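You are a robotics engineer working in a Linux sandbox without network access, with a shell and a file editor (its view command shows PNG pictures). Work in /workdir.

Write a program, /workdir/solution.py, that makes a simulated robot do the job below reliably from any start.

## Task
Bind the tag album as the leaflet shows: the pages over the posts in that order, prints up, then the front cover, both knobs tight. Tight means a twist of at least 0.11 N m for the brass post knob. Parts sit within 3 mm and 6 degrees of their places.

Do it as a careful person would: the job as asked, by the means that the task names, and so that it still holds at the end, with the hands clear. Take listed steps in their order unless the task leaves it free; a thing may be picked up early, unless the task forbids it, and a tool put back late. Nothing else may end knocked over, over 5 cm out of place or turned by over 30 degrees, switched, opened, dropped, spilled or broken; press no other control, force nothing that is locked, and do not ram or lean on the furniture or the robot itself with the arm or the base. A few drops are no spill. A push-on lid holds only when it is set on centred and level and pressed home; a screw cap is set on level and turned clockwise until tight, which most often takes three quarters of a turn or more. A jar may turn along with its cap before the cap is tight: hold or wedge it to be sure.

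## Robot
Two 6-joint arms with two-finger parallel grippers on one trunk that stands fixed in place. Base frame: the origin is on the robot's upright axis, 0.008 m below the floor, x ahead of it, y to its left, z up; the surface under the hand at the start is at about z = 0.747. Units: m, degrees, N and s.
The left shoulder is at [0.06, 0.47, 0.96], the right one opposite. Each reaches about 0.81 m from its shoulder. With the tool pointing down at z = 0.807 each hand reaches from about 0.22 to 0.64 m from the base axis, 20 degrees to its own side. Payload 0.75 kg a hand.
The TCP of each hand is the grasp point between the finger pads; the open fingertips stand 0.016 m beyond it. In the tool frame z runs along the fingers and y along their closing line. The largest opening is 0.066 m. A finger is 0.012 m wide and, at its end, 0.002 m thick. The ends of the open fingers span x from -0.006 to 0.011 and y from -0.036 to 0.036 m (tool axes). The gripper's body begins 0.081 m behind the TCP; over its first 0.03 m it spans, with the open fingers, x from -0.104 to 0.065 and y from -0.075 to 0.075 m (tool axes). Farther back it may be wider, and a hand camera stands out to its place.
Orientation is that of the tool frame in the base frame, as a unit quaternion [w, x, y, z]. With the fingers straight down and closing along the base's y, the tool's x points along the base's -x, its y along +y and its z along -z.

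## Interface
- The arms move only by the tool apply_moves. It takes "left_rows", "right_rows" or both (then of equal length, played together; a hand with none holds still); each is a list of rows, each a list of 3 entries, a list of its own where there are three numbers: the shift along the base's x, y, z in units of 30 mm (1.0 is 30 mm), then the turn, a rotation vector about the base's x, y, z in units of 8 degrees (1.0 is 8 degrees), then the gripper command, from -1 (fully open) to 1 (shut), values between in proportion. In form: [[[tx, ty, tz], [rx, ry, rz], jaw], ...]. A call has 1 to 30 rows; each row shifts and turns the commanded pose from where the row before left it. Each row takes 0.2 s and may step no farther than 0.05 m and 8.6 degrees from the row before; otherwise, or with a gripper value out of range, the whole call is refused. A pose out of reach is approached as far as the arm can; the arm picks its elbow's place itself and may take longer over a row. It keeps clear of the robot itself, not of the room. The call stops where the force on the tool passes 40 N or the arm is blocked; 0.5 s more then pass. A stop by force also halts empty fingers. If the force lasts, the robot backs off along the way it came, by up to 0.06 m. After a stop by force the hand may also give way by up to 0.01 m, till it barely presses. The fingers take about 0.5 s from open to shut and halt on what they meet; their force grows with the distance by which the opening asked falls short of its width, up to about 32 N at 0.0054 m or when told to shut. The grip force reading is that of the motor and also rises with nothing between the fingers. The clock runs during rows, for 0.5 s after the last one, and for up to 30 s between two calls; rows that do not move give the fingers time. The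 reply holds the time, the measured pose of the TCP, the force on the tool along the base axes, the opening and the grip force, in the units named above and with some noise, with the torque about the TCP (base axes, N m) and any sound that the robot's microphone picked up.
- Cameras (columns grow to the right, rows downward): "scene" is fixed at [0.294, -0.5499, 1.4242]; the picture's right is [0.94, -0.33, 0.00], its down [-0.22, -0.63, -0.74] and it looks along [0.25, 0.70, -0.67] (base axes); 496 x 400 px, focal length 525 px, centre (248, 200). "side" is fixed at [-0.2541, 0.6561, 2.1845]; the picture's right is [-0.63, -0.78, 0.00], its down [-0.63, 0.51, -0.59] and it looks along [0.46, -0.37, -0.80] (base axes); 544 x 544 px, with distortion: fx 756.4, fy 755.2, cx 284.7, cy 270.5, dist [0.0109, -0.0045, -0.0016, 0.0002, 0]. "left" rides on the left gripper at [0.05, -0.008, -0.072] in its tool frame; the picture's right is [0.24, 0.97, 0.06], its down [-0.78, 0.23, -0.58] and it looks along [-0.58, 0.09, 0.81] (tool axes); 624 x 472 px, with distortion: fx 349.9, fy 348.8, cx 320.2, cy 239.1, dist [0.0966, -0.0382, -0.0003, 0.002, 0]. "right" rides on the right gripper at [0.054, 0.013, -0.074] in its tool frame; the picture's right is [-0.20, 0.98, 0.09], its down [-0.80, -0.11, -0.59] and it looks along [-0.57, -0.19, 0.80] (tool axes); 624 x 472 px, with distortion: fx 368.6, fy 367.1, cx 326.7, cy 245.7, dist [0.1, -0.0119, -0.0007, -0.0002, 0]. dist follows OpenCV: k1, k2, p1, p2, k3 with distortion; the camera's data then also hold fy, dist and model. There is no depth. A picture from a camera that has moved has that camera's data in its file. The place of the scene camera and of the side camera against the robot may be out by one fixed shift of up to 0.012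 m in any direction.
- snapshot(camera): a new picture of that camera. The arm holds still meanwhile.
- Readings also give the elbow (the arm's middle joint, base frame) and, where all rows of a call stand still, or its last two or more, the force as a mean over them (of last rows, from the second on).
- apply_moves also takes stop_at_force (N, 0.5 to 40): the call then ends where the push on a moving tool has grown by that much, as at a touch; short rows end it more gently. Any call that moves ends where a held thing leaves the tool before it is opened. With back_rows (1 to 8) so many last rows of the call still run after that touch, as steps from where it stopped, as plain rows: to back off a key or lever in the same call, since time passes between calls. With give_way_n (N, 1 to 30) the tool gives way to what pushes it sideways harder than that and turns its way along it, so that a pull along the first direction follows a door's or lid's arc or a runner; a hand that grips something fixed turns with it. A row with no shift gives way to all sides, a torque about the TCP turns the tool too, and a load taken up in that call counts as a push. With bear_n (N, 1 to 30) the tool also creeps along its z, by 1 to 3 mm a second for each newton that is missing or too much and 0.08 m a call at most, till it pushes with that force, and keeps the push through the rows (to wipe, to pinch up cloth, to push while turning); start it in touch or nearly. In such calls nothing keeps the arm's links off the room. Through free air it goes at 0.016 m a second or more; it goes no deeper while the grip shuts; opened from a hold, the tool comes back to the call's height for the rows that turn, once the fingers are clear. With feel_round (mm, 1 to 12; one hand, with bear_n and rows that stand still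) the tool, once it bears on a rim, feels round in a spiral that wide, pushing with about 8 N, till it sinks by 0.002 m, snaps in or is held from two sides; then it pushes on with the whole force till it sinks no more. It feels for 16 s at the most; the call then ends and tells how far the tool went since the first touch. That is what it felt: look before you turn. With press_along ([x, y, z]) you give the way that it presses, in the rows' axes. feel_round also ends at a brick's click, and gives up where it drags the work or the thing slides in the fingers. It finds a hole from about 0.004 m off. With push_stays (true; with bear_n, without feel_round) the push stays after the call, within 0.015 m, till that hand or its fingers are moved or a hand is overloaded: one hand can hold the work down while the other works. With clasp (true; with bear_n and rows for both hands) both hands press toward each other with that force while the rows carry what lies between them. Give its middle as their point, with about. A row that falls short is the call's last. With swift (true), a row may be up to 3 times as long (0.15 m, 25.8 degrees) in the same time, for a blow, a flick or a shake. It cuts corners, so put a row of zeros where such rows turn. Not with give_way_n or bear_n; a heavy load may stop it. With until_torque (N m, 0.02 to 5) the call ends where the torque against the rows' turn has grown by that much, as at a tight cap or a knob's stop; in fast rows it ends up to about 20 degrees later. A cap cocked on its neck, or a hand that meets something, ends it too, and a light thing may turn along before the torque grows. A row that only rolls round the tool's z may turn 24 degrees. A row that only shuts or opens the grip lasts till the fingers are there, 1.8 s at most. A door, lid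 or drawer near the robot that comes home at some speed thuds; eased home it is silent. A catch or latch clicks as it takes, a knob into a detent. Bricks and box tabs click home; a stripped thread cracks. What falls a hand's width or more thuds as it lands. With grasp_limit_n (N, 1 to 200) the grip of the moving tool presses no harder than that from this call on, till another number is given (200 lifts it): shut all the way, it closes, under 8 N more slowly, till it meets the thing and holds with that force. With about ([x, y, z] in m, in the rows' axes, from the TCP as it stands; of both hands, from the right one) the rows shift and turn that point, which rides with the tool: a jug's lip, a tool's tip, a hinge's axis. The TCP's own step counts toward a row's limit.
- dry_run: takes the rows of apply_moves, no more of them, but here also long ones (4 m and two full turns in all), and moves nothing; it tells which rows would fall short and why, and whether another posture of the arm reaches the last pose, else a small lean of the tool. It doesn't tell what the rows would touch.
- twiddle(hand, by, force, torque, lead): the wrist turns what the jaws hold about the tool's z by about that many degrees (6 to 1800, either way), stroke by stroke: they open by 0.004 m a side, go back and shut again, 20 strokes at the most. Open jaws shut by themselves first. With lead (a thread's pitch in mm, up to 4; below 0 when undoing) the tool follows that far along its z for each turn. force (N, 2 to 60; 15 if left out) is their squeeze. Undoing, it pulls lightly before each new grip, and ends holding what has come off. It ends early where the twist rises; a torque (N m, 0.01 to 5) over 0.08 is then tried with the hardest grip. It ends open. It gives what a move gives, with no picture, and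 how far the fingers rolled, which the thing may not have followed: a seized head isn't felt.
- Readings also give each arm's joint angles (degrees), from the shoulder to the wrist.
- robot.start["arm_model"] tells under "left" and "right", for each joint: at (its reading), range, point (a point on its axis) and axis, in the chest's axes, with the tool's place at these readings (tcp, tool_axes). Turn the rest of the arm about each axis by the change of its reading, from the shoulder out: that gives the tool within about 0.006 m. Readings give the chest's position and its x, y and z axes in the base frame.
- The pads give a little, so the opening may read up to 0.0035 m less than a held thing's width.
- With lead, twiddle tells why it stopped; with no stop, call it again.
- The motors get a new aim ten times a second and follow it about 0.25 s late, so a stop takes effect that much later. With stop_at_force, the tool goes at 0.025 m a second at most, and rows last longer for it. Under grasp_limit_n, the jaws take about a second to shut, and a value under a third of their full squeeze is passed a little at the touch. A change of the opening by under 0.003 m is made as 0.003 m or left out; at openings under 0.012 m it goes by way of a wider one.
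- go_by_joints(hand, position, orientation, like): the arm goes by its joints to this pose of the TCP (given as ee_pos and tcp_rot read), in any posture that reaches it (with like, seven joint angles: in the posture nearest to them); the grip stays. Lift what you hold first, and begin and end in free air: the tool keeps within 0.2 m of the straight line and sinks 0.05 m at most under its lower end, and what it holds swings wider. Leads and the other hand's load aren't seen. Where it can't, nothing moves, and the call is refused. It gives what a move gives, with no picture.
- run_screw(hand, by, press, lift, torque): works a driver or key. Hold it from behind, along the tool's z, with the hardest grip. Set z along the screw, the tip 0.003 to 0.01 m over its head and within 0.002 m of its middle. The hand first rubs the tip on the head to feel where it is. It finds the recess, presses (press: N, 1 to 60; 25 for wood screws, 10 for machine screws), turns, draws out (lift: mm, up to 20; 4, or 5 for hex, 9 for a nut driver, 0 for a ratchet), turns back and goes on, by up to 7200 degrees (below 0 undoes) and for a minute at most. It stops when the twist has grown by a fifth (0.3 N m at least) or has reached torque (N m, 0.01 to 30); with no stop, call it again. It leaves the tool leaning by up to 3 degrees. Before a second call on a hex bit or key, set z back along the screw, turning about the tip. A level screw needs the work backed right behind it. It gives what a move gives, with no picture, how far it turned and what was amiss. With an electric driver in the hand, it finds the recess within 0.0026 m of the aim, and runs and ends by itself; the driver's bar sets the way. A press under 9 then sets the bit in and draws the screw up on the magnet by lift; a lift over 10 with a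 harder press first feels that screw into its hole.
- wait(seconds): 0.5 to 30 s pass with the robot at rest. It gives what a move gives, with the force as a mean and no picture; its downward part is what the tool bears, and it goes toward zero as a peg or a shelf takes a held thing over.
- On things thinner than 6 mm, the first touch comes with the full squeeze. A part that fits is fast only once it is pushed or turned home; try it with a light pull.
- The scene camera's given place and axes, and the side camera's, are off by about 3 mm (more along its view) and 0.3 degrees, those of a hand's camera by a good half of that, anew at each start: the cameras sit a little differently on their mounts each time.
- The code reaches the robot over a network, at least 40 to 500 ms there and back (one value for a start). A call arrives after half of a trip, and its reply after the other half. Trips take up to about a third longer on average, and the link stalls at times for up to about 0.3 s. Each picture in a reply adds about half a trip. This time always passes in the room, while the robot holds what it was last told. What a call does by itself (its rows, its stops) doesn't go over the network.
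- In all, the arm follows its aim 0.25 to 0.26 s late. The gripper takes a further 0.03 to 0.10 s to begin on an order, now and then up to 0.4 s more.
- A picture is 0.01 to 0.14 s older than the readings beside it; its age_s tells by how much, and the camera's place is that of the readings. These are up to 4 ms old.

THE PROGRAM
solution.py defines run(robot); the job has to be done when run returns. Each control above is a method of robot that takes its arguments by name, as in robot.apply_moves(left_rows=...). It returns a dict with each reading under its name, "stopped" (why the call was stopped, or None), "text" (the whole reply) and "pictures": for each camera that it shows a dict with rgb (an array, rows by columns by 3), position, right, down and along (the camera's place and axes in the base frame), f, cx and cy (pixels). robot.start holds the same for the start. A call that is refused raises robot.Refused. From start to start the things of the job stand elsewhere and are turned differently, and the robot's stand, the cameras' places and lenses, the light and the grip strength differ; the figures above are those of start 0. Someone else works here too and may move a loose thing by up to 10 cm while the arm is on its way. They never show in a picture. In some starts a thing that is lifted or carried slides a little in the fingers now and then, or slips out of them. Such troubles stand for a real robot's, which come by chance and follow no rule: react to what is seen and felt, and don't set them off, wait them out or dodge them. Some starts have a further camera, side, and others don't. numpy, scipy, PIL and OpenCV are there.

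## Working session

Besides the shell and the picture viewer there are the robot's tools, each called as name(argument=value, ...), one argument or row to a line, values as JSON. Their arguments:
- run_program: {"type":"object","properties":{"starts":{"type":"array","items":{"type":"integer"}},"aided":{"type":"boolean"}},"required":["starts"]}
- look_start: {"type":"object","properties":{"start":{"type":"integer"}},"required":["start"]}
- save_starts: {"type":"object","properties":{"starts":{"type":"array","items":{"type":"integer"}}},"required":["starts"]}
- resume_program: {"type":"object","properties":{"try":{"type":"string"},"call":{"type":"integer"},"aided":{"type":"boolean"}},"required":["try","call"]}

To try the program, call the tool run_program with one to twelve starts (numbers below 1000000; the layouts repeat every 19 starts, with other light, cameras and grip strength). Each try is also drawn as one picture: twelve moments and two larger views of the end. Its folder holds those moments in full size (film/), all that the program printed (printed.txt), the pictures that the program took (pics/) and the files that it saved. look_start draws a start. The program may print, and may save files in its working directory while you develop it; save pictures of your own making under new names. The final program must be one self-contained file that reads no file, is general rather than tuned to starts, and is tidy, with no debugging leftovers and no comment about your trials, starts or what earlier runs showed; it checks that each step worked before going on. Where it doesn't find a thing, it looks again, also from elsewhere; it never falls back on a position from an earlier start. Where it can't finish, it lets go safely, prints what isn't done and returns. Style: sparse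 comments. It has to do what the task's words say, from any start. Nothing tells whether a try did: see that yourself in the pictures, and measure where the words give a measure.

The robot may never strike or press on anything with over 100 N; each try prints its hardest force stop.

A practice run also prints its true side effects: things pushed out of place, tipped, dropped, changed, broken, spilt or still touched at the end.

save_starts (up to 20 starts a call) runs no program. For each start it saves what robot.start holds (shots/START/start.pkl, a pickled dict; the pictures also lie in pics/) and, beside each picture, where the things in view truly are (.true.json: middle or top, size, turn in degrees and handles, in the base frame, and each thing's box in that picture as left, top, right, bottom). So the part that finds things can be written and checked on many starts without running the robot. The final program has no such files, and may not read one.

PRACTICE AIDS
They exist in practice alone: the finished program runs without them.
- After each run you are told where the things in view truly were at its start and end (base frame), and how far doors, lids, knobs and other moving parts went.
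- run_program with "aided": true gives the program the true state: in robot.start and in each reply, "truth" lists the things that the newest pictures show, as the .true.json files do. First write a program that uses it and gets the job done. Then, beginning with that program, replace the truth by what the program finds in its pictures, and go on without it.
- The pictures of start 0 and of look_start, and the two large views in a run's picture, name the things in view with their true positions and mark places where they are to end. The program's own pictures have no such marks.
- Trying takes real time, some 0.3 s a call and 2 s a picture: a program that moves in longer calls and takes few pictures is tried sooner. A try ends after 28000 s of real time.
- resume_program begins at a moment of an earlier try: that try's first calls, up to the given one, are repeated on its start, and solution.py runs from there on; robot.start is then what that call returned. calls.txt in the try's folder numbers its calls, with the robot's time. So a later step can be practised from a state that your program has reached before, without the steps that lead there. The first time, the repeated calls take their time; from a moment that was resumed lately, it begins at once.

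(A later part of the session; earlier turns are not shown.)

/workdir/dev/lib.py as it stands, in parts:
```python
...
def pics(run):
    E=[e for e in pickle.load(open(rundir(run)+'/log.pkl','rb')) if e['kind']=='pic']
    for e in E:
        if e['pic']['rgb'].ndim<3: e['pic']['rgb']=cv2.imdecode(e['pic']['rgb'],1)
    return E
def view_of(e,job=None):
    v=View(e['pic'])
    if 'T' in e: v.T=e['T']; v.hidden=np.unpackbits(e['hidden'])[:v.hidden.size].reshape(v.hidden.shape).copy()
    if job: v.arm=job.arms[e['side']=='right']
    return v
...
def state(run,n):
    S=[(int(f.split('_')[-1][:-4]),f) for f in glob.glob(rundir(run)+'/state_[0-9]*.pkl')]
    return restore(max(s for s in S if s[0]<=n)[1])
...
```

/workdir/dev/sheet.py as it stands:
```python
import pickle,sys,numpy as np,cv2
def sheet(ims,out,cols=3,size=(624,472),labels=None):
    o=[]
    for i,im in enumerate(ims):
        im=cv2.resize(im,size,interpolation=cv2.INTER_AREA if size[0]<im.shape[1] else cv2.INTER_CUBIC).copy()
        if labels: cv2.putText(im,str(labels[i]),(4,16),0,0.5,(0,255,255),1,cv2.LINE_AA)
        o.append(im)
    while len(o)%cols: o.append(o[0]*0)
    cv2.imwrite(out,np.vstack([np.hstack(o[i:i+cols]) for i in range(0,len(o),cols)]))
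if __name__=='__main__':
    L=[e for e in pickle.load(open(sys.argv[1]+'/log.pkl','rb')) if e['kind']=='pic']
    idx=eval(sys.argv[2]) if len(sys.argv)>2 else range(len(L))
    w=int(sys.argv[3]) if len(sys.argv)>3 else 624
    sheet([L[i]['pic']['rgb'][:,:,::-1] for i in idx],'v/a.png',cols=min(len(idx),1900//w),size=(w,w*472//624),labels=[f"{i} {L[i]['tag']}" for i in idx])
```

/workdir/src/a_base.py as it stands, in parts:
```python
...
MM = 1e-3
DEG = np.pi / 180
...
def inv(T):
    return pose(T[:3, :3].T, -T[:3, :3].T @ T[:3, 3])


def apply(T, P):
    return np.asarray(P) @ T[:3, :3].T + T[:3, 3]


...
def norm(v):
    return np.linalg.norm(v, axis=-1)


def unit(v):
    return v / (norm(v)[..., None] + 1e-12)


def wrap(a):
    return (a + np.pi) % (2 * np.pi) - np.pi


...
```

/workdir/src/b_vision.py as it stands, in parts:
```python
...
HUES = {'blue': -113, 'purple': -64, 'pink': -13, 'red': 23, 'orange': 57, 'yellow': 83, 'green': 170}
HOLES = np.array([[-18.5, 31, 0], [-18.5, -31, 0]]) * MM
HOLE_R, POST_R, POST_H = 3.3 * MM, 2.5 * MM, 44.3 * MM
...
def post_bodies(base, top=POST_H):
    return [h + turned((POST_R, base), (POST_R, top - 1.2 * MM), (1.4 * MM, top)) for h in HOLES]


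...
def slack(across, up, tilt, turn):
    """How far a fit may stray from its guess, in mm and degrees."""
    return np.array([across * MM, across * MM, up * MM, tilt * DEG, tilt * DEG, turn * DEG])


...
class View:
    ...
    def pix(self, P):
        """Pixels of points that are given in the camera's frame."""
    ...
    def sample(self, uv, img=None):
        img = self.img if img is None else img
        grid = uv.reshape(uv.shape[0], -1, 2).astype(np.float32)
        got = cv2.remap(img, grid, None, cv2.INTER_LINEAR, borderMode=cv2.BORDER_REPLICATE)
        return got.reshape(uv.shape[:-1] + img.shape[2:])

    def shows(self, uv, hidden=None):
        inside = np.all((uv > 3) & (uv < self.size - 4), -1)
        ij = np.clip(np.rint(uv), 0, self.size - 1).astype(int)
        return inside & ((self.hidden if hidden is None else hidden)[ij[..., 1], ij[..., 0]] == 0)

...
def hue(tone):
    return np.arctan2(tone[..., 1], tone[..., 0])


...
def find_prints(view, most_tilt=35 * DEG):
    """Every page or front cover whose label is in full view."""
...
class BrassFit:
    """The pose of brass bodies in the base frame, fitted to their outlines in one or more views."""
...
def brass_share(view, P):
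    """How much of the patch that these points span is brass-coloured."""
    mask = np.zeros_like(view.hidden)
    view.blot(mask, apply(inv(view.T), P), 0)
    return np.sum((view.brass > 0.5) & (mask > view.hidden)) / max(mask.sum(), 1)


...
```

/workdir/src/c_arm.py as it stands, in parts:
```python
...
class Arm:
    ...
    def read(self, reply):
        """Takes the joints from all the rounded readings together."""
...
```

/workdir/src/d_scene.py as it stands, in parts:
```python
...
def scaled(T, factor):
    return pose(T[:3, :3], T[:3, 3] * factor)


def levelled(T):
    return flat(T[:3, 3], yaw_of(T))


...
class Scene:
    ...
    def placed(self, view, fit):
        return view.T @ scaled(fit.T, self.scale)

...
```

run_program(
  starts=[3,7,9,11],
  aided=true,
)

```text
start 3: the program ran to its end; ended at 1382 s after 868 calls; force stops 0; side effects: none; picture: runs/027_start3/film.png
truly, at the start (base frame, m): album back cover middle [0.441, 0.069, 0.772], turned -8.0 degrees; blue album page middle [0.472, 0.212, 0.765], turned 109.0 degrees; yellow album page middle [0.613, -0.176, 0.765], turned 102.0 degrees; red album page middle [0.593, -0.076, 0.765], turned -73.0 degrees; green album page middle [0.459, 0.303, 0.765], turned 103.0 degrees; pink album page middle [0.47, -0.204, 0.765], turned -83.0 degrees; purple album page middle [0.447, -0.108, 0.765], turned -97.0 degrees; orange album page middle [0.601, 0.226, 0.765], turned 93.0 degrees; album front cover middle [0.595, 0.32, 0.766], turned 82.0 degrees; brass post knob middle [0.603, -0.279, 0.762], turned -172.0 degrees; brass post knob middle [0.512, -0.256, 0.762], turned -61.0 degrees; yellow t-shirt middle [0.363, -0.642, 0.775], its own corners (two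 of the hem, then the upper outer ends) [[0.426, -0.658, 0.749], [0.395, -0.572, 0.749], [0.363, -0.546, 0.748], [0.41, -0.723, 0.748]], the middle of its top edge [0.262, -0.625, 0.749], 20% lying open; page board middle [0.529, 0.265, 0.755], turned -85.0 degrees
truly, at the end (base frame, m): album back cover middle [0.272, -0.131, 0.772], turned -109.0 degrees; blue album page middle [0.277, -0.131, 0.754], turned -109.0 degrees; yellow album page middle [0.276, -0.131, 0.759], turned -109.0 degrees; red album page middle [0.277, -0.132, 0.763], turned -109.0 degrees; green album page middle [0.275, -0.131, 0.768], turned -109.0 degrees; pink album page middle [0.277, -0.131, 0.772], turned -109.0 degrees; purple album page middle [0.276, -0.131, 0.777], turned -109.0 degrees; orange album page middle [0.276, -0.132, 0.782], turned -109.0 degrees; album front cover middle [0.272, -0.129, 0.786], turned -109.0 degrees; brass post knob middle [0.249, -0.102, 0.796], turned -1.0 degrees; brass post knob middle [0.308, -0.123, 0.796], turned 89.0 degrees; page board middle [0.529, 0.265, 0.755], turned -85.0 degrees; cover board middle [0.536, -0.177, 0.755], turned -77.0 degrees; yellow t-shirt middle [0.363, -0.642, 0.775], its own corners (two of the hem, then the upper outer ends) [[0.426, -0.658, 0.749], [0.395, -0.572, 0.749], [0.363, -0.546, 0.748], [0.41, -0.723, 0.748]], the middle of its top edge [0.262, -0.625, 0.749], 20% lying open
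marks [2, 32, 37, 81, 289, 334, 359, 382, 406, 433, 458, 663, 847, 866] clock 1382.2
32 cal [[1.2, 0.1, 0.0, -2.7, -2.0, 2.1], [-2.0, 0.1, -0.4, 4.6, 0.7, -2.8]] misfit [ 1.22 16.59] 43 s 1.024
37 blyeregrpipuor
138 TROUBLE the back cover is not where it was ['see_posts', 'see_album', 'inspect']
164 TROUBLE the back cover is not where it was ['see_posts', 'see_album', 'inspect']
189 TROUBLE the back cover is not where it was ['see_posts', 'see_album', 'inspect']
214 !! stopped in row 3 (right hand): the held thing left the tool; the commanded pose is now the []
214 TROUBLE the right arm was stopped: stopped in row 3 (right hand): the held thi ['go', 'follow', 'play']
216 TROUBLE the yellow page is not in the hand ['free_hands', 'put', 'in_hand']
517 holds True
663 twist 0.168 idle 0.018 r
832 twist 0.138 idle 0.017 r
847 twist 0.190 idle 0.017 r
866 twist 0.181 idle 0.017 r
868 DONE

start 7: the program ran to its end; ended at 410 s after 275 calls; force stops 0; side effects: tj blue is still touched; picture: runs/027_start7/film.png
truly, at the start (base frame, m): album back cover middle [0.483, 0.078, 0.758], turned 24.0 degrees; blue album page middle [0.595, 0.252, 0.75], turned -83.0 degrees; yellow album page middle [0.464, 0.24, 0.75], turned -91.0 degrees; red album page middle [0.584, 0.352, 0.75], turned 101.0 degrees; green album page middle [0.444, -0.152, 0.75], turned -69.0 degrees; pink album page middle [0.448, 0.348, 0.75], turned -58.0 degrees; purple album page middle [0.594, -0.169, 0.75], turned 71.0 degrees; orange album page middle [0.465, -0.045, 0.75], turned 68.0 degrees; album front cover middle [0.609, -0.062, 0.75], turned -94.0 degrees; brass post knob middle [0.552, -0.262, 0.747], turned -125.0 degrees; brass post knob middle [0.433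, -0.245, 0.747], turned 88.0 degrees; page board middle [0.517, 0.299, 0.74], turned -85.0 degrees; cover board middle [0.521, -0.143, 0.74], turned -97.0 degrees
truly, at the end (base frame, m): album back cover middle [0.317, 0.003, 0.758], turned 90.0 degrees; blue album page middle [0.342, 0.033, 0.807], turned 91.0 degrees; yellow album page middle [0.464, 0.24, 0.75], turned -91.0 degrees; red album page middle [0.584, 0.352, 0.75], turned 101.0 degrees; green album page middle [0.444, -0.152, 0.75], turned -69.0 degrees; pink album page middle [0.448, 0.348, 0.75], turned -58.0 degrees; purple album page middle [0.594, -0.169, 0.75], turned 71.0 degrees; orange album page middle [0.465, -0.045, 0.75], turned 68.0 degrees; album front cover middle [0.609, -0.062, 0.75], turned -94.0 degrees; brass post knob middle [0.552, -0.262, 0.747], turned -125.0 degrees; brass post knob middle [0.433, -0.245, 0.747], turned 88.0 degrees; cover board middle [0.521, -0.143, 0.74], turned -97.0 degrees; yellow t-shirt middle [0.343, -0.619, 0.76], its own corners (two of the hem, then the upper outer ends) [[0.406, -0.637, 0.734], [0.377, -0.55, 0.734], [0.346, -0.523, 0.733], [0.388, -0.701, 0.733]], the middle of its top edge [0.243, -0.599, 0.734], 20% lying open; page board middle [0.517, 0.299, 0.74], turned -85.0 degrees
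marks [2, 33, 38] clock 409.8
33 cal [[-0.9, -0.0, 0.0, 2.9, 1.3, 1.2], [0.7, 0.3, -0.3, -2.6, 1.8, -2.5]] misfit [1.36 4.23] 32 s 1.031
38 blyeregrpipuor
69 TROUBLE the back cover is not where it was ['see_posts', 'see_album', 'inspect']
96 TROUBLE the back cover is not where it was ['see_posts', 'see_album', 'inspect']
122 TROUBLE the back cover is not where it was ['see_posts', 'see_album', 'inspect']
147 TROUBLE the back cover is not where it was ['see_posts', 'see_album', 'inspect']
173 TROUBLE the back cover is not where it was ['see_posts', 'see_album', 'inspect']
199 TROUBLE the back cover is not where it was ['see_posts', 'see_album', 'inspect']
225 TROUBLE the back cover is not where it was ['see_posts', 'see_album', 'inspect']
250 TROUBLE the back cover is not where it was ['see_posts', 'see_album', 'inspect']
275 TROUBLE the back cover is not where it was ['see_posts', 'see_album', 'inspect']
275 GAVE UP the back cover is not where it was

start 9: the program ran to its end; ended at 749 s after 431 calls; force stops 0; side effects: none; picture: runs/027_start9/film.png
truly, at the start (base frame, m): album back cover middle [0.509, 0.129, 0.77], turned -103.0 degrees; blue album page middle [0.44, 0.246, 0.764], turned -110.0 degrees; yellow album page middle [0.595, -0.088, 0.764], turned -77.0 degrees; red album page middle [0.588, 0.229, 0.764], turned 94.0 degrees; green album page middle [0.602, -0.19, 0.764], turned 115.0 degrees; pink album page middle [0.451, 0.336, 0.764], turned 84.0 degrees; purple album page middle [0.594, 0.335, 0.764], turned -96.0 degrees; orange album page middle [0.461, -0.091, 0.764], turned 91.0 degrees; album front cover middle [0.464, -0.2, 0.764], turned -106.0 degrees; brass post knob middle [0.607, -0.26, 0.761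], turned -91.0 degrees; brass post knob middle [0.466, -0.275, 0.761], turned 106.0 degrees; cover board middle [0.533, -0.179, 0.754], turned -87.0 degrees; page board middle [0.514, 0.287, 0.754], turned -95.0 degrees
truly, at the end (base frame, m): album back cover middle [0.307, -0.082, 0.77], turned -92.0 degrees; blue album page middle [0.277, -0.146, 0.748], turned 90.0 degrees; yellow album page middle [0.277, -0.146, 0.752], turned 90.0 degrees; red album page middle [0.588, 0.229, 0.764], turned 94.0 degrees; green album page middle [0.602, -0.19, 0.764], turned 115.0 degrees; pink album page middle [0.451, 0.336, 0.764], turned 84.0 degrees; purple album page middle [0.594, 0.335, 0.764], turned -96.0 degrees; orange album page middle [0.461, -0.091, 0.764], turned 91.0 degrees; album front cover middle [0.464, -0.2, 0.764], turned -106.0 degrees; brass post knob middle [0.607, -0.26, 0.761], turned -91.0 degrees; brass post knob middle [0.466, -0.275, 0.761], turned 106.0 degrees; page board middle [0.514, 0.287, 0.754], turned -95.0 degrees; yellow t-shirt middle [0.377, -0.629, 0.773], its own corners (two of the hem, then the upper outer ends) [[0.441, -0.644, 0.747], [0.408, -0.558, 0.747], [0.376, -0.533, 0.747], [0.425, -0.709, 0.747]], the middle of its top edge [0.276, -0.613, 0.747], 20% lying open; cover board middle [0.533, -0.179, 0.754], turned -87.0 degrees; leaflet middle [0.793, 0.192, 0.878], turned -89.0 degrees
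marks [2, 33, 38, 110] clock 748.2
33 cal [[0.5, 0.3, -0.3, -1.8, 0.5, 0.4], [1.9, 0.1, -0.1, -4.2, -1.2, -1.9]] misfit [ 1.24 16.08] 43 s 0.991
38 blyeregrpipuor
72 TROUBLE the back cover is not where it was ['see_posts', 'see_album', 'inspect']
153 TROUBLE the yellow page is not on the posts ['drive', 'attempt', 'bind']
158 TROUBLE the yellow page cannot be taken where it lies ['bind', 'fetch', 'carry']
166 TROUBLE the yellow page cannot be taken where it lies ['bind', 'fetch', 'carry']
182 TROUBLE the back cover is not where it was ['see_posts', 'see_album', 'inspect']
239 TROUBLE the back cover is nowhere to be seen ['bind', 'bring_album', 'find']
287 TROUBLE the back cover is nowhere to be seen ['bind', 'bring_album', 'find']
335 TROUBLE the back cover is nowhere to be seen ['bind', 'bring_album', 'find']
383 TROUBLE the back cover is nowhere to be seen ['bind', 'bring_album', 'find']
431 TROUBLE the back cover is nowhere to be seen ['bind', 'bring_album', 'find']
431 GAVE UP the back cover is nowhere to be seen

start 11: the program ran to its end; ended at 579 s after 359 calls; force stops 0; side effects: none; picture: runs/027_start11/film.png
truly, at the start (base frame, m): album back cover middle [0.535, 0.045, 0.77], turned -94.0 degrees; blue album page middle [0.46, 0.279, 0.764], turned 83.0 degrees; yellow album page middle [0.604, 0.304, 0.764], turned 99.0 degrees; red album page middle [0.501, -0.119, 0.765], turned 68.0 degrees; green album page middle [0.493, -0.209, 0.765], turned -126.0 degrees; pink album page middle [0.484, 0.18, 0.764], turned 101.0 degrees; purple album page middle [0.615, -0.231, 0.765], turned -112.0 degrees; orange album page middle [0.634, -0.126, 0.765], turned -84.0 degrees; album front cover middle [0.62, 0.211,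 0.764], turned -88.0 degrees; brass post knob middle [0.573, -0.292, 0.761], turned 162.0 degrees; brass post knob middle [0.491, -0.3, 0.761], turned -121.0 degrees; yellow t-shirt middle [0.409, -0.678, 0.774], its own corners (two of the hem, then the upper outer ends) [[0.473, -0.692, 0.748], [0.439, -0.606, 0.748], [0.407, -0.581, 0.747], [0.458, -0.757, 0.747]], the middle of its top edge [0.308, -0.663, 0.748], 20% lying open; page board middle [0.54, 0.241, 0.754], turned -80.0 degrees
truly, at the end (base frame, m): album back cover middle [0.314, 0.003, 0.77], turned -90.0 degrees; blue album page middle [0.319, 0.002, 0.753], turned -90.0 degrees; yellow album page middle [0.318, 0.002, 0.757], turned -90.0 degrees; red album page middle [0.319, 0.004, 0.762], turned -90.0 degrees; green album page middle [0.318, 0.003, 0.766], turned -90.0 degrees; pink album page middle [0.319, 0.002, 0.77], turned -90.0 degrees; purple album page middle [0.319, 0.004, 0.775], turned -90.0 degrees; orange album page middle [0.283, -0.149, 0.748], turned 90.0 degrees; album front cover middle [0.62, 0.211, 0.764], turned -88.0 degrees; brass post knob middle [0.573, -0.292, 0.761], turned 162.0 degrees; brass post knob middle [0.491, -0.3, 0.761], turned -121.0 degrees; page board middle [0.54, 0.241, 0.754], turned -80.0 degrees; cover board middle [0.555, -0.205, 0.754], turned -97.0 degrees
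marks [2, 33, 38, 90, 118, 143, 170, 196, 224] clock 578.6
33 cal [[0.3, 0.4, -0.1, -1.7, 1.9, 1.0], [-0.4, 0.1, 0.1, 1.6, 1.4, 1.6]] misfit [1.21 2.83] 44 s 0.972
38 blyeregrpipuor
247 TROUBLE the orange page is not where it was ['fetch', 'take', 'inspect']
261 TROUBLE the orange page is not where it was ['fetch', 'take', 'inspect']
275 TROUBLE the orange page is not where it was ['fetch', 'take', 'inspect']
289 TROUBLE the orange page is not where it was ['fetch', 'take', 'inspect']
303 TROUBLE the orange page is not where it was ['fetch', 'take', 'inspect']
317 TROUBLE the orange page is not where it was ['fetch', 'take', 'inspect']
331 TROUBLE the orange page is not where it was ['fetch', 'take', 'inspect']
345 TROUBLE the orange page is not where it was ['fetch', 'take', 'inspect']
359 TROUBLE the orange page is not where it was ['fetch', 'take', 'inspect']
359 GAVE UP the orange page is not where it was
```

```bash
cd /workdir && cat > dev/multi.py <<'E'
exec(open('/workdir/dev/lib.py').read())
w=int(sys.argv[1]); ims=[]; tags=[]
for run,want in zip(sys.argv[2::2],sys.argv[3::2]):
    want=eval(want)
    for e in pics(run):
        if e['n'] in want: ims.append(e['pic']['rgb'][:,:,::-1]); tags.append(run[9:]+': '+e['tag'])
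sheet(ims,'/workdir/v/a.png',min(len(ims),1900//w),(w,w*472//624),tags)
E
python3 dev/multi.py 316 027_start3 "range(130,139)" 027_start7 "range(63,70)" 027_start9 "[*range(66,73),*range(118,154)]" 027_start11 "range(238,262)"; awk '($1>=110 && $1<=170)' runs/027_start9/trace.txt | cut -c1-170 | grep -v "aim calls 0"
```

```text
   110 spot left the blue page [310.75  -0.8  755.28] yaw -90.0 tilt 0.0 [([0.315, -0.003, 0.753], -90.0, 0)]
   112 spot right the yellow page [592.69 -87.05 765.6 ] yaw -76.8 tilt 0.0 [([0.595, -0.088, 0.764], -77.0, 0)]
   115 spot right the yellow page [592.5  -86.87 765.91] yaw -76.8 tilt 0.0 [([0.595, -0.088, 0.764], -77.0, 0)]
   116 swing miss 1.7 z 761.7 True
   120 in_hand True 0.0528 [-34.26   0.82  17.46] up [-13.56  -0.31] [ 281.1  -152.38  826.18] yaw 90.0 tilt 0.6 [([0.276, -0.151, 0.825], 90.0, 1)]
   122 swing miss -0.9 z 763.1 True
   123 swing miss -1.7 z 751.1 True
   124 swing miss 7.0 z 748.6 True
   129 spot right the yellow page [ 284.64 -145.67  749.53] yaw 90.4 tilt 0.0 [([0.279, -0.144, 0.748], 90.0, 0)]
   132 spot right the yellow page [ 284.4  -145.87  749.6 ] yaw 90.3 tilt 0.0 [([0.279, -0.144, 0.748], 90.0, 0)]
   133 swing miss 2.6 z 746.2 True
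   137 spot right the back cover [311.    -3.53 750.77] yaw -89.7 tilt 0.0 [([0.31, -0.002, 0.77], -90.0, 0)]
   139 in_hand True 0.0528 [ 1.53  0.44 12.53] up [ 0.66 -0.15] [310.22 -31.99 811.37] yaw -89.2 tilt 0.6 [([0.314, -0.031, 0.81], -90.0, 1)]
   141 in_hand True 0.0528 [ 1.56  0.45 12.49] up [ 0.63 -0.18] [334.92 -32.72 811.47] yaw -89.9 tilt 0.1 [([0.339, -0.032, 0.81], -90.0, 0)]
   141 posts calls 6 [310.63  -3.43 750.73] yaw -89.9 tilt 0.0 (array([36, 18]), 0.79, -0.2) [([0.31, -0.002, 0.77], -90.0, 0)]
   143 aim calls 1 [-0.41  0.66  0.04]
   144 swing miss -0.0 z 798.6
   145 aim calls 1 [-0.37 -0.14  0.05]
   146 swing miss 2.1 z 790.2 True
   147 swing miss -1.6 z 785.5 True 0.0015
   148 in_hand True 0.0528 [ 1.61  0.5  12.33] up [ 0.46 -0.26] [310.48  -4.73 789.96] yaw -89.9 tilt 0.7 [([0.314, -0.003, 0.788], -90.0, 1)]
   153 spot right the yellow page [309.72 -10.44 758.73] yaw -89.9 tilt 0.0 [([0.314, -0.01, 0.757], -90.0, 0)]
153 TROUBLE the yellow page is not on the posts ['drive', 'attempt', 'bind']
   156 swing miss 4.9 z 759.7 True
158 TROUBLE the yellow page cannot be taken where it lies ['bind', 'fetch', 'carry']
   160 spot right the yellow page [306.01 -49.46 759.49] yaw -88.7 tilt 0.0 [([0.31, -0.049, 0.757], -89.0, 0)]
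   163 aim calls 1 [0.08 0.55 0.14]
   164 swing miss 4.0 z 759.5 True
166 TROUBLE the yellow page cannot be taken where it lies ['bind', 'fetch', 'carry']
   168 spot right the yellow page [305.74 -86.79 759.54] yaw -88.6 tilt 0.0 [([0.309, -0.086, 0.757], -89.0, 0)]
   170 spot right the yellow page [306.18 -87.27 759.01] yaw -88.6 tilt 0.0 [([0.309, -0.086, 0.757], -89.0, 0)]
```

View /workdir/v/a.png

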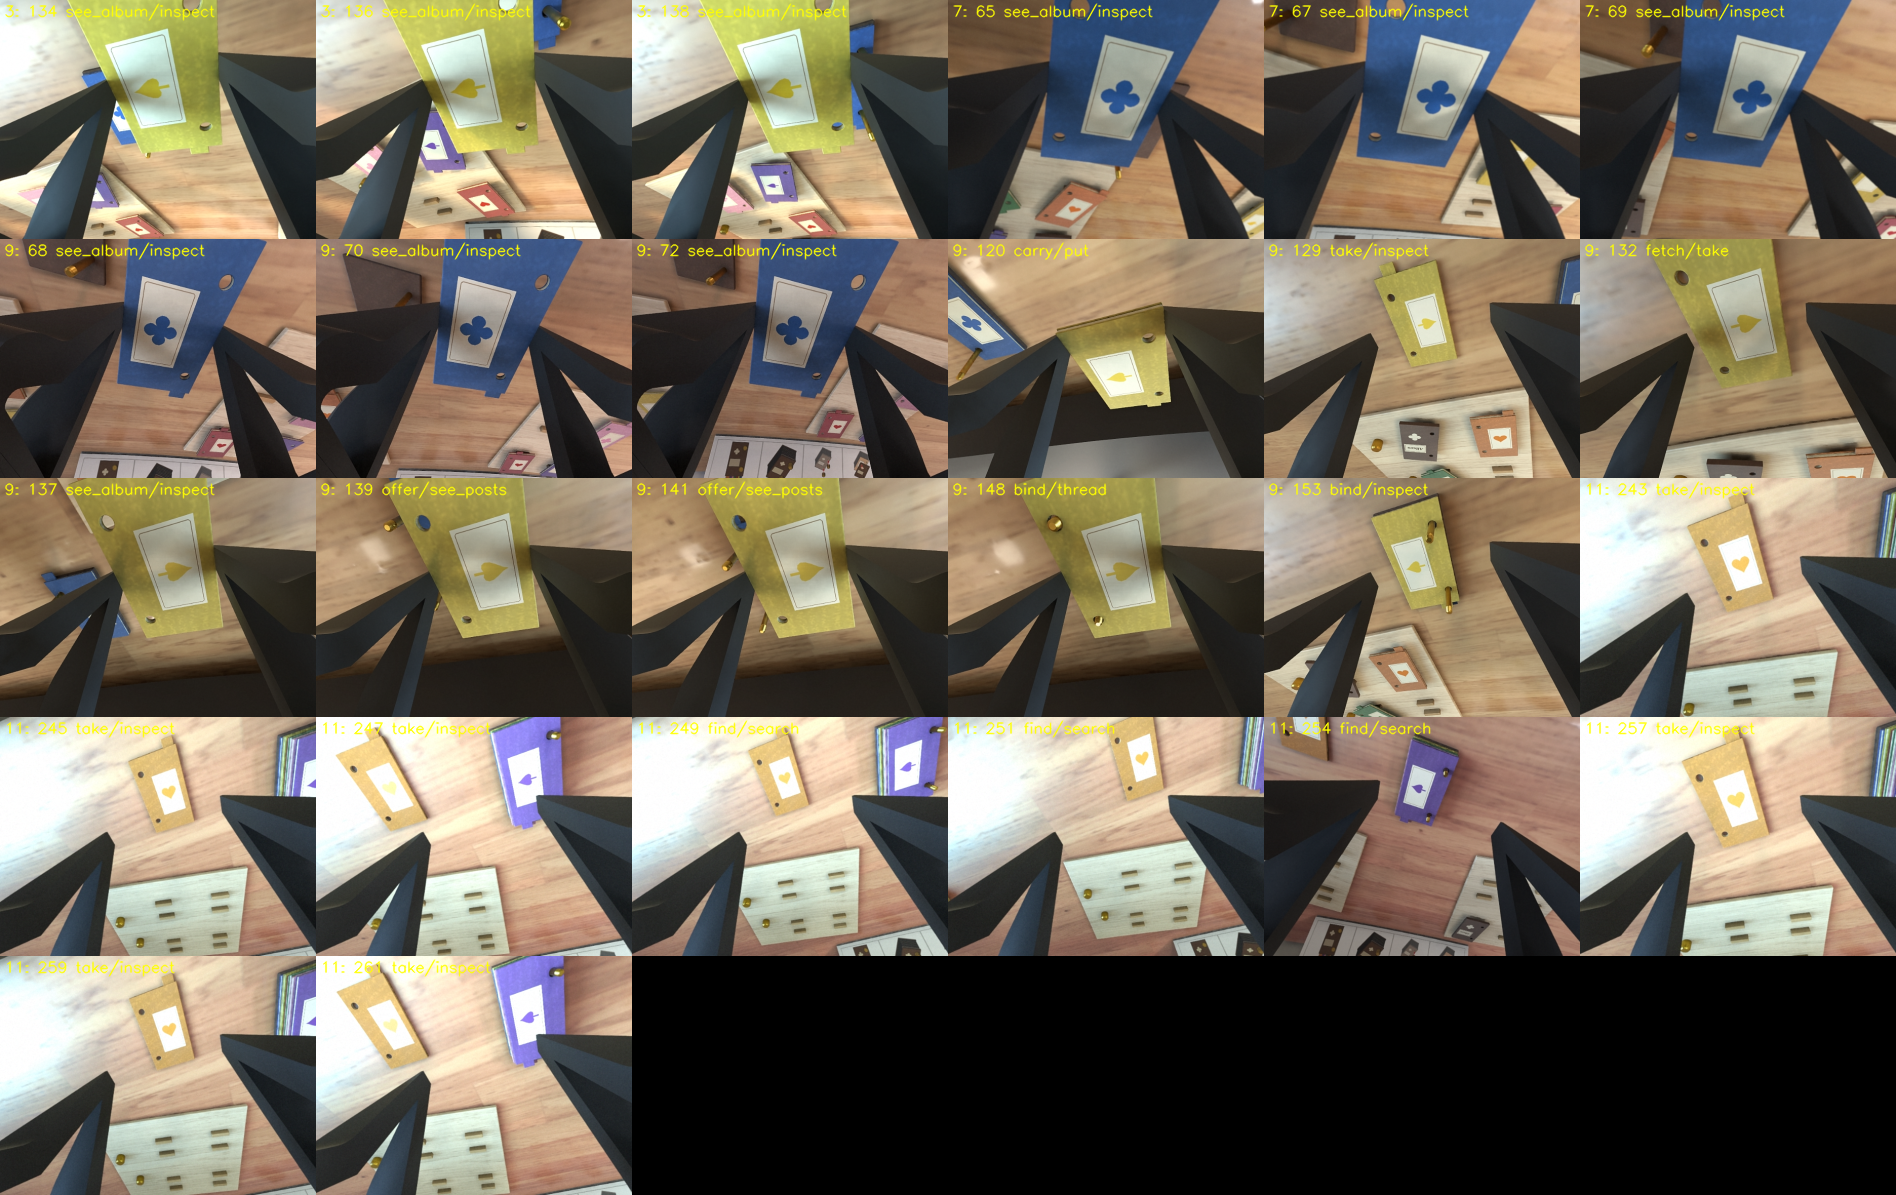

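```bash
cd /workdir && cat > dev/t31.py <<'E'
exec(open('/workdir/dev/lib.py').read())
out=[]
for run in sys.argv[2:]:
    job=state(run,10000); s=job.scale
    for e in pics(run):
        if not e['truth'] or e['held'] is not None or not any(k in e['tag'] for k in ('inspect','search','survey')): continue
        if run=='027_start9' and e['n']>200 or run=='027_start7' and e['n']>100 or run=='027_start11' and e['n']>262: continue
        v=view_of(e,job)
        for f in find_prints(v):
            T=job.scene.placed(v,f)
            ts=[t for t in e['truth'] if ('page' in t['name'] and 'board' not in t['name'] or 'front' in t['name']) and norm(T[:2,3]-t['centre'][:2])<.03]
            if not ts or f.share<.7: continue
            t=max(ts,key=lambda t:t['centre'][2]); b=[x for x in e['truth'] if 'back' in x['name']]
            on=bool(b and norm(np.subtract(b[0]['centre'],t['centre'])[:2])<.008) or len(ts)>1
            out.append(dict(run=run,n=e['n'],tag=e['tag'],name=t['name'].replace('album ','').split()[0],on=on,T=T,C=scaled(f.T,s),s=s,colour=f.colour,white=f.white,tint=f.tint,h=t['centre'][2]+.002-(b[0]['centre'][2]-.0197*s if b else job.table+.005),side=e['side']))
pickle.dump(out,open(sys.argv[1],'wb')); print(len(out))
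E
(python3 dev/t31.py dev/pr1.pkl 024_start1 024_start2 026_start6 026_start7 & python3 dev/t31.py dev/pr2.pkl 026_start8 027_start3 027_start9 027_start11; wait); cat > dev/t32.py <<'E'
exec(open('/workdir/dev/lib.py').read())
D=sum((pickle.load(open(f'/workdir/dev/pr{k}.pkl','rb')) for k in (1,2)),[])
for name in [*HUES,'front']:
    t=np.array([d['tint'] for d in D if d['name']==name]); h=wrap(hue(t)-HUES.get(name,0)*DEG)/DEG+HUES.get(name,0)
    print(name,len(t),'hue',np.percentile(h,[0,5,50,95,100]).round(),'sat',np.percentile(norm(t[:,:2]),[0,50,100]),'b',np.percentile(t[:,2],[0,50,100]))
for d in D:
    if d['run']=='027_start11' and d['name'] in('orange','yellow') : print(d['n'],d['side'],d['name'],d['colour'].round(),d['white'].round(),round(hue(d['tint'])/DEG))
E
python3 dev/t32.py
```

```text
364
379
blue 69 hue [-123. -120. -116. -111. -110.] sat [0.43 0.71 0.84] b [-0.83 -0.74 -0.59]
purple 127 hue [-83. -77. -73. -67. -64.] sat [0.34 0.45 0.56] b [-0.78 -0.61 -0.4 ]
pink 87 hue [-42. -38. -17.   4.   9.] sat [0.2  0.27 0.35] b [-0.34 -0.26 -0.15]
red 91 hue [ 11.  13.  20.  33. 192.] sat [0.2  0.66 0.82] b [-0.94 -0.8  -0.55]
orange 109 hue [44. 46. 53. 72. 72.] sat [0.27 0.62 0.76] b [-0.72 -0.58 -0.28]
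yellow 83 hue [77. 79. 82. 90. 91.] sat [0.39 0.65 0.8 ] b [-0.52 -0.45 -0.25]
green 72 hue [160. 167. 173. 183. 192.] sat [0.23 0.35 0.54] b [-0.9  -0.82 -0.61]
front 105 hue [-10.  17.  35.  44.  68.] sat [0.08 0.19 0.29] b [-1.02 -0.87 -0.58]
4 left yellow [138. 127.  63.] [171. 168. 155.] 84
5 right orange [151. 113.  61.] [198. 212. 192.] 62
7 left yellow [160. 150.  88.] [196. 196. 183.] 83
8 right orange [173. 132.  85.] [216. 230. 209.] 56
10 left yellow [137. 126.  60.] [174. 172. 160.] 84
11 right orange [153. 112.  60.] [199. 213. 194.] 62
16 left yellow [148. 137.  69.] [187. 186. 173.] 84
17 right orange [147. 108.  60.] [192. 205. 186.] 61
28 left orange [101.  69.  46.] [134. 128. 115.] 55
31 right orange [162. 123.  72.] [210. 223. 202.] 60
33 right yellow [193. 201. 118.] [231. 251. 233.] 85
61 left yellow [149. 141.  76.] [181. 181. 170.] 84
92 left yellow [157. 146.  72.] [200. 199. 188.] 84
118 left yellow [163. 160.  84.] [210. 220. 217.] 84
121 right orange [147. 109.  64.] [192. 205. 188.] 59
226 right orange [157. 116.  63.] [205. 221. 202.] 62
243 right orange [212. 180. 115.] [254. 255. 254.] 72
245 right orange [224. 189. 121.] [255. 255. 254.] 72
247 right orange [245. 209. 136.] [254. 254. 254.] 72
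249 right orange [233. 197. 127.] [254. 254. 254.] 72
251 right orange [222. 187. 120.] [254. 254. 254.] 72
257 right orange [231. 196. 126.] [254. 254. 254.] 72
259 right orange [214. 181. 116.] [254. 254. 254.] 72
261 right orange [234. 199. 130.] [254. 254. 255.] 72
```

```bash
cd /workdir && cat > dev/t33.py <<'E'
exec(open('/workdir/dev/lib.py').read())
D=sum((pickle.load(open(f'/workdir/dev/pr{k}.pkl','rb')) for k in (1,2)),[])
cache={}; R=[]; ims=[]; tags=[]
def f(view,T,h,s):
    out=[]
    for hole in HOLES*s:
        axis=apply(inv(view.T)@T,hole+np.outer(np.linspace(h-6*MM,h-.5*MM,6),Z))
        side=unit(np.cross(axis[-1],(inv(view.T)@T)[:3,2]))
        uv=view.pix(axis[:,None]+np.outer([-5,-4.2,-1.2,0,1.2,4.2,5],side)*MM)
        b=view.sample(uv,view.brass)
        out.append(float(np.median(b[:,2:5])-max(np.median(b[:,:2]),np.median(b[:,5:]))) if view.shows(uv).all() else np.nan)
    return out
for d in D:
    if d['run'] not in cache: cache={d['run']:{e['n']:e for e in pics(d['run'])}}
    if norm(d['C'][:3,3])>.23: continue
    v=view_of(cache[d['run']][d['n']]); s=d['s']; T=levelled(d['T'])
    k=['blue','yellow','red','green','pink','purple','orange','front'].index(d['name'])
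    h=(POST_H-(4.4*(k+1)-.4+(k==7))*MM)*s
    bodies=[b*s for b in post_bodies(0,h/s)]
    B=BrassFit([v],bodies,T,slack(1,1,.1,1.5),(7,4,3))
    r=f(v,B.T,h,s)
    R.append((d['on'],d['name'],d['run'][4:],d['n'],B.hits.tolist(),round(float(B.share),2),round(float(B.swell),1),np.round(r,2).tolist(),[round(float(brass_share(v,apply(B.T,b))),2) for b in bodies]))
pickle.dump(R,open('/tmp/R.pkl','wb'))
P=[r for r in R if r[0]]; N=[r for r in R if not r[0]]
print(len(P),len(N))
for r in sorted(P,key=lambda r:r[5])[:8]: print(r)
print()
for r in sorted(P,key=lambda r:np.nanmin(r[7]+[9]))[:8]: print(r)
print()
for r in sorted(N,key=lambda r:-min(r[4]))[:8]: print(r)
print()
for r in sorted(N,key=lambda r:-np.nan_to_num(np.min(r[7]),nan=-1))[:6]: print(r)
E
python3 dev/t33.py
```

```text
120 245
(True, 'front', 'start8', 590, [0, 0], 0.0, 0.0, [nan, nan], [0.0, 0.0])
(True, 'front', 'start7', 876, [0, 10], 0.1, -0.0, [-0.02, -0.03], [1.0, 0.97])
(True, 'front', 'start8', 588, [11, 0], 0.33, 0.2, [nan, nan], [0.86, 0.0])
(True, 'blue', 'start2', 83, [19, 15], 0.35, -0.7, [0.3, 0.51], [0.23, 0.21])
(True, 'front', 'start7', 632, [0, 34], 0.35, 0.4, [0.0, 0.37], [1.0, 0.73])
(True, 'front', 'start7', 624, [1, 34], 0.36, 0.1, [-0.0, 0.42], [1.0, 0.68])
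(True, 'blue', 'start3', 81, [21, 15], 0.38, -0.4, [0.37, 0.27], [0.25, 0.21])
(True, 'front', 'start8', 557, [2, 35], 0.39, -0.3, [-0.08, 0.55], [1.0, 0.57])

(True, 'front', 'start8', 557, [2, 35], 0.39, -0.3, [-0.08, 0.55], [1.0, 0.57])
(True, 'front', 'start3', 850, [26, 12], 0.4, 0.5, [-0.07, -0.01], [1.0, 1.0])
(True, 'front', 'start7', 838, [26, 16], 0.44, 0.5, [0.04, -0.05], [0.99, 1.0])
(True, 'front', 'start8', 565, [2, 35], 0.39, -0.3, [-0.05, 0.57], [1.0, 0.57])
(True, 'front', 'start6', 509, [12, 37], 0.51, 0.5, [-0.03, 0.55], [1.0, 0.89])
(True, 'front', 'start7', 876, [0, 10], 0.1, -0.0, [-0.02, -0.03], [1.0, 0.97])
(True, 'front', 'start7', 624, [1, 34], 0.36, 0.1, [-0.0, 0.42], [1.0, 0.68])
(True, 'front', 'start7', 632, [0, 34], 0.35, 0.4, [0.0, 0.37], [1.0, 0.73])

(False, 'front', 'start9', 11, [24, 15], 0.41, 0.3, [0.16, 0.17], [0.02, 0.0])
(False, 'yellow', 'start3', 177, [5, 9], 0.15, 0.1, [-0.0, 0.0], [0.47, 0.77])
(False, 'orange', 'start9', 33, [6, 5], 0.11, -0.0, [0.0, -0.01], [0.01, 0.0])
(False, 'yellow', 'start9', 129, [5, 6], 0.11, 0.1, [-0.0, -0.0], [0.22, 0.17])
(False, 'orange', 'start11', 226, [7, 5], 0.12, -0.1, [0.01, -0.0], [0.52, 0.56])
(False, 'yellow', 'start7', 22, [4, 4], 0.08, 0.0, [-0.05, -0.0], [0.36, 0.34])
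(False, 'yellow', 'start11', 10, [4, 4], 0.08, 0.1, [0.01, -0.01], [0.72, 0.34])
(False, 'yellow', 'start3', 101, [3, 8], 0.11, 0.1, [-0.0, -0.0], [0.44, 0.8])

(False, 'front', 'start9', 11, [24, 15], 0.41, 0.3, [0.16, 0.17], [0.02, 0.0])
(False, 'front', 'start2', 363, [0, 0], 0.0, 0.0, [0.09, 0.01], [0.0, 0.0])
(False, 'front', 'start9', 14, [3, 17], 0.21, 0.2, [0.01, 0.02], [0.0, 0.03])
(False, 'pink', 'start1', 8, [0, 0], 0.0, -0.0, [0.0, 0.0], [0.0, 0.0])
(False, 'purple', 'start1', 8, [0, 0], 0.0, -0.0, [0.0, 0.0], [0.0, 0.0])
(False, 'purple', 'start1', 23, [0, 0], 0.0, 0.0, [0.0, -0.0], [0.0, 0.0])
```

```bash
cd /workdir && python3 - <<'E'
import pickle,numpy as np
R=pickle.load(open('/tmp/R.pkl','rb'))
P=[r for r in R if r[0] and not (r[1]=='front' and max(r[8])>.95)]
for r in sorted(P,key=lambda r:min(r[4]))[:14]: print(r)
print()
for r in sorted(P,key=lambda r:np.nanmin(r[7]+[9]))[:6]: print(r)
print()
for r in sorted([r for r in P if min(r[4])>=12],key=lambda r:min(r[8]))[:4]: print(r)
E
```

```text
(True, 'front', 'start8', 588, [11, 0], 0.33, 0.2, [nan, nan], [0.86, 0.0])
(True, 'front', 'start8', 590, [0, 0], 0.0, 0.0, [nan, nan], [0.0, 0.0])
(True, 'purple', 'start11', 247, [0, 22], 0.46, -0.3, [nan, 0.44], [0.0, 0.24])
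(True, 'purple', 'start11', 261, [0, 24], 0.49, -0.3, [nan, 0.51], [0.0, 0.24])
(True, 'blue', 'start2', 83, [19, 15], 0.35, -0.7, [0.3, 0.51], [0.23, 0.21])
(True, 'blue', 'start3', 81, [21, 15], 0.38, -0.4, [0.37, 0.27], [0.25, 0.21])
(True, 'blue', 'start1', 76, [16, 30], 0.48, -0.5, [0.61, 0.41], [0.28, 0.43])
(True, 'purple', 'start11', 224, [16, 21], 0.39, -0.6, [0.45, 0.53], [0.18, 0.38])
(True, 'blue', 'start1', 79, [18, 24], 0.44, -0.5, [0.5, 0.46], [0.3, 0.35])
(True, 'blue', 'start8', 129, [18, 24], 0.44, -0.7, [0.5, 0.39], [0.25, 0.34])
(True, 'blue', 'start9', 110, [38, 19], 0.59, -0.4, [0.34, 0.27], [0.49, 0.28])
(True, 'blue', 'start11', 90, [29, 19], 0.5, -0.3, [0.31, 0.31], [0.35, 0.25])
(True, 'pink', 'start2', 268, [42, 21], 0.66, -0.7, [0.43, 0.52], [0.46, 0.28])
(True, 'blue', 'start6', 85, [37, 21], 0.6, -0.4, [0.45, 0.39], [0.63, 0.32])

(True, 'orange', 'start7', 327, [33, 35], 0.71, -0.2, [0.15, 0.05], [0.95, 0.76])
(True, 'yellow', 'start11', 118, [44, 30], 0.77, -0.1, [0.32, 0.1], [0.77, 0.83])
(True, 'yellow', 'start9', 170, [40, 34], 0.77, -0.2, [0.32, 0.11], [0.89, 0.78])
(True, 'yellow', 'start7', 107, [27, 44], 0.74, -0.3, [0.12, 0.31], [0.97, 0.94])
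(True, 'yellow', 'start2', 120, [43, 28], 0.74, -0.3, [0.38, 0.13], [0.82, 0.79])
(True, 'orange', 'start2', 327, [39, 44], 0.86, -0.2, [0.14, 0.14], [0.84, 0.73])

(True, 'purple', 'start11', 254, [32, 25], 0.59, -1.0, [0.35, 0.48], [0.13, 0.2])
(True, 'pink', 'start2', 222, [46, 25], 0.74, -1.0, [0.37, 0.47], [0.19, 0.16])
(True, 'pink', 'start2', 210, [48, 22], 0.73, -0.9, [0.38, 0.48], [0.24, 0.17])
(True, 'pink', 'start2', 234, [48, 22], 0.73, -1.0, [0.37, 0.48], [0.23, 0.18])
```

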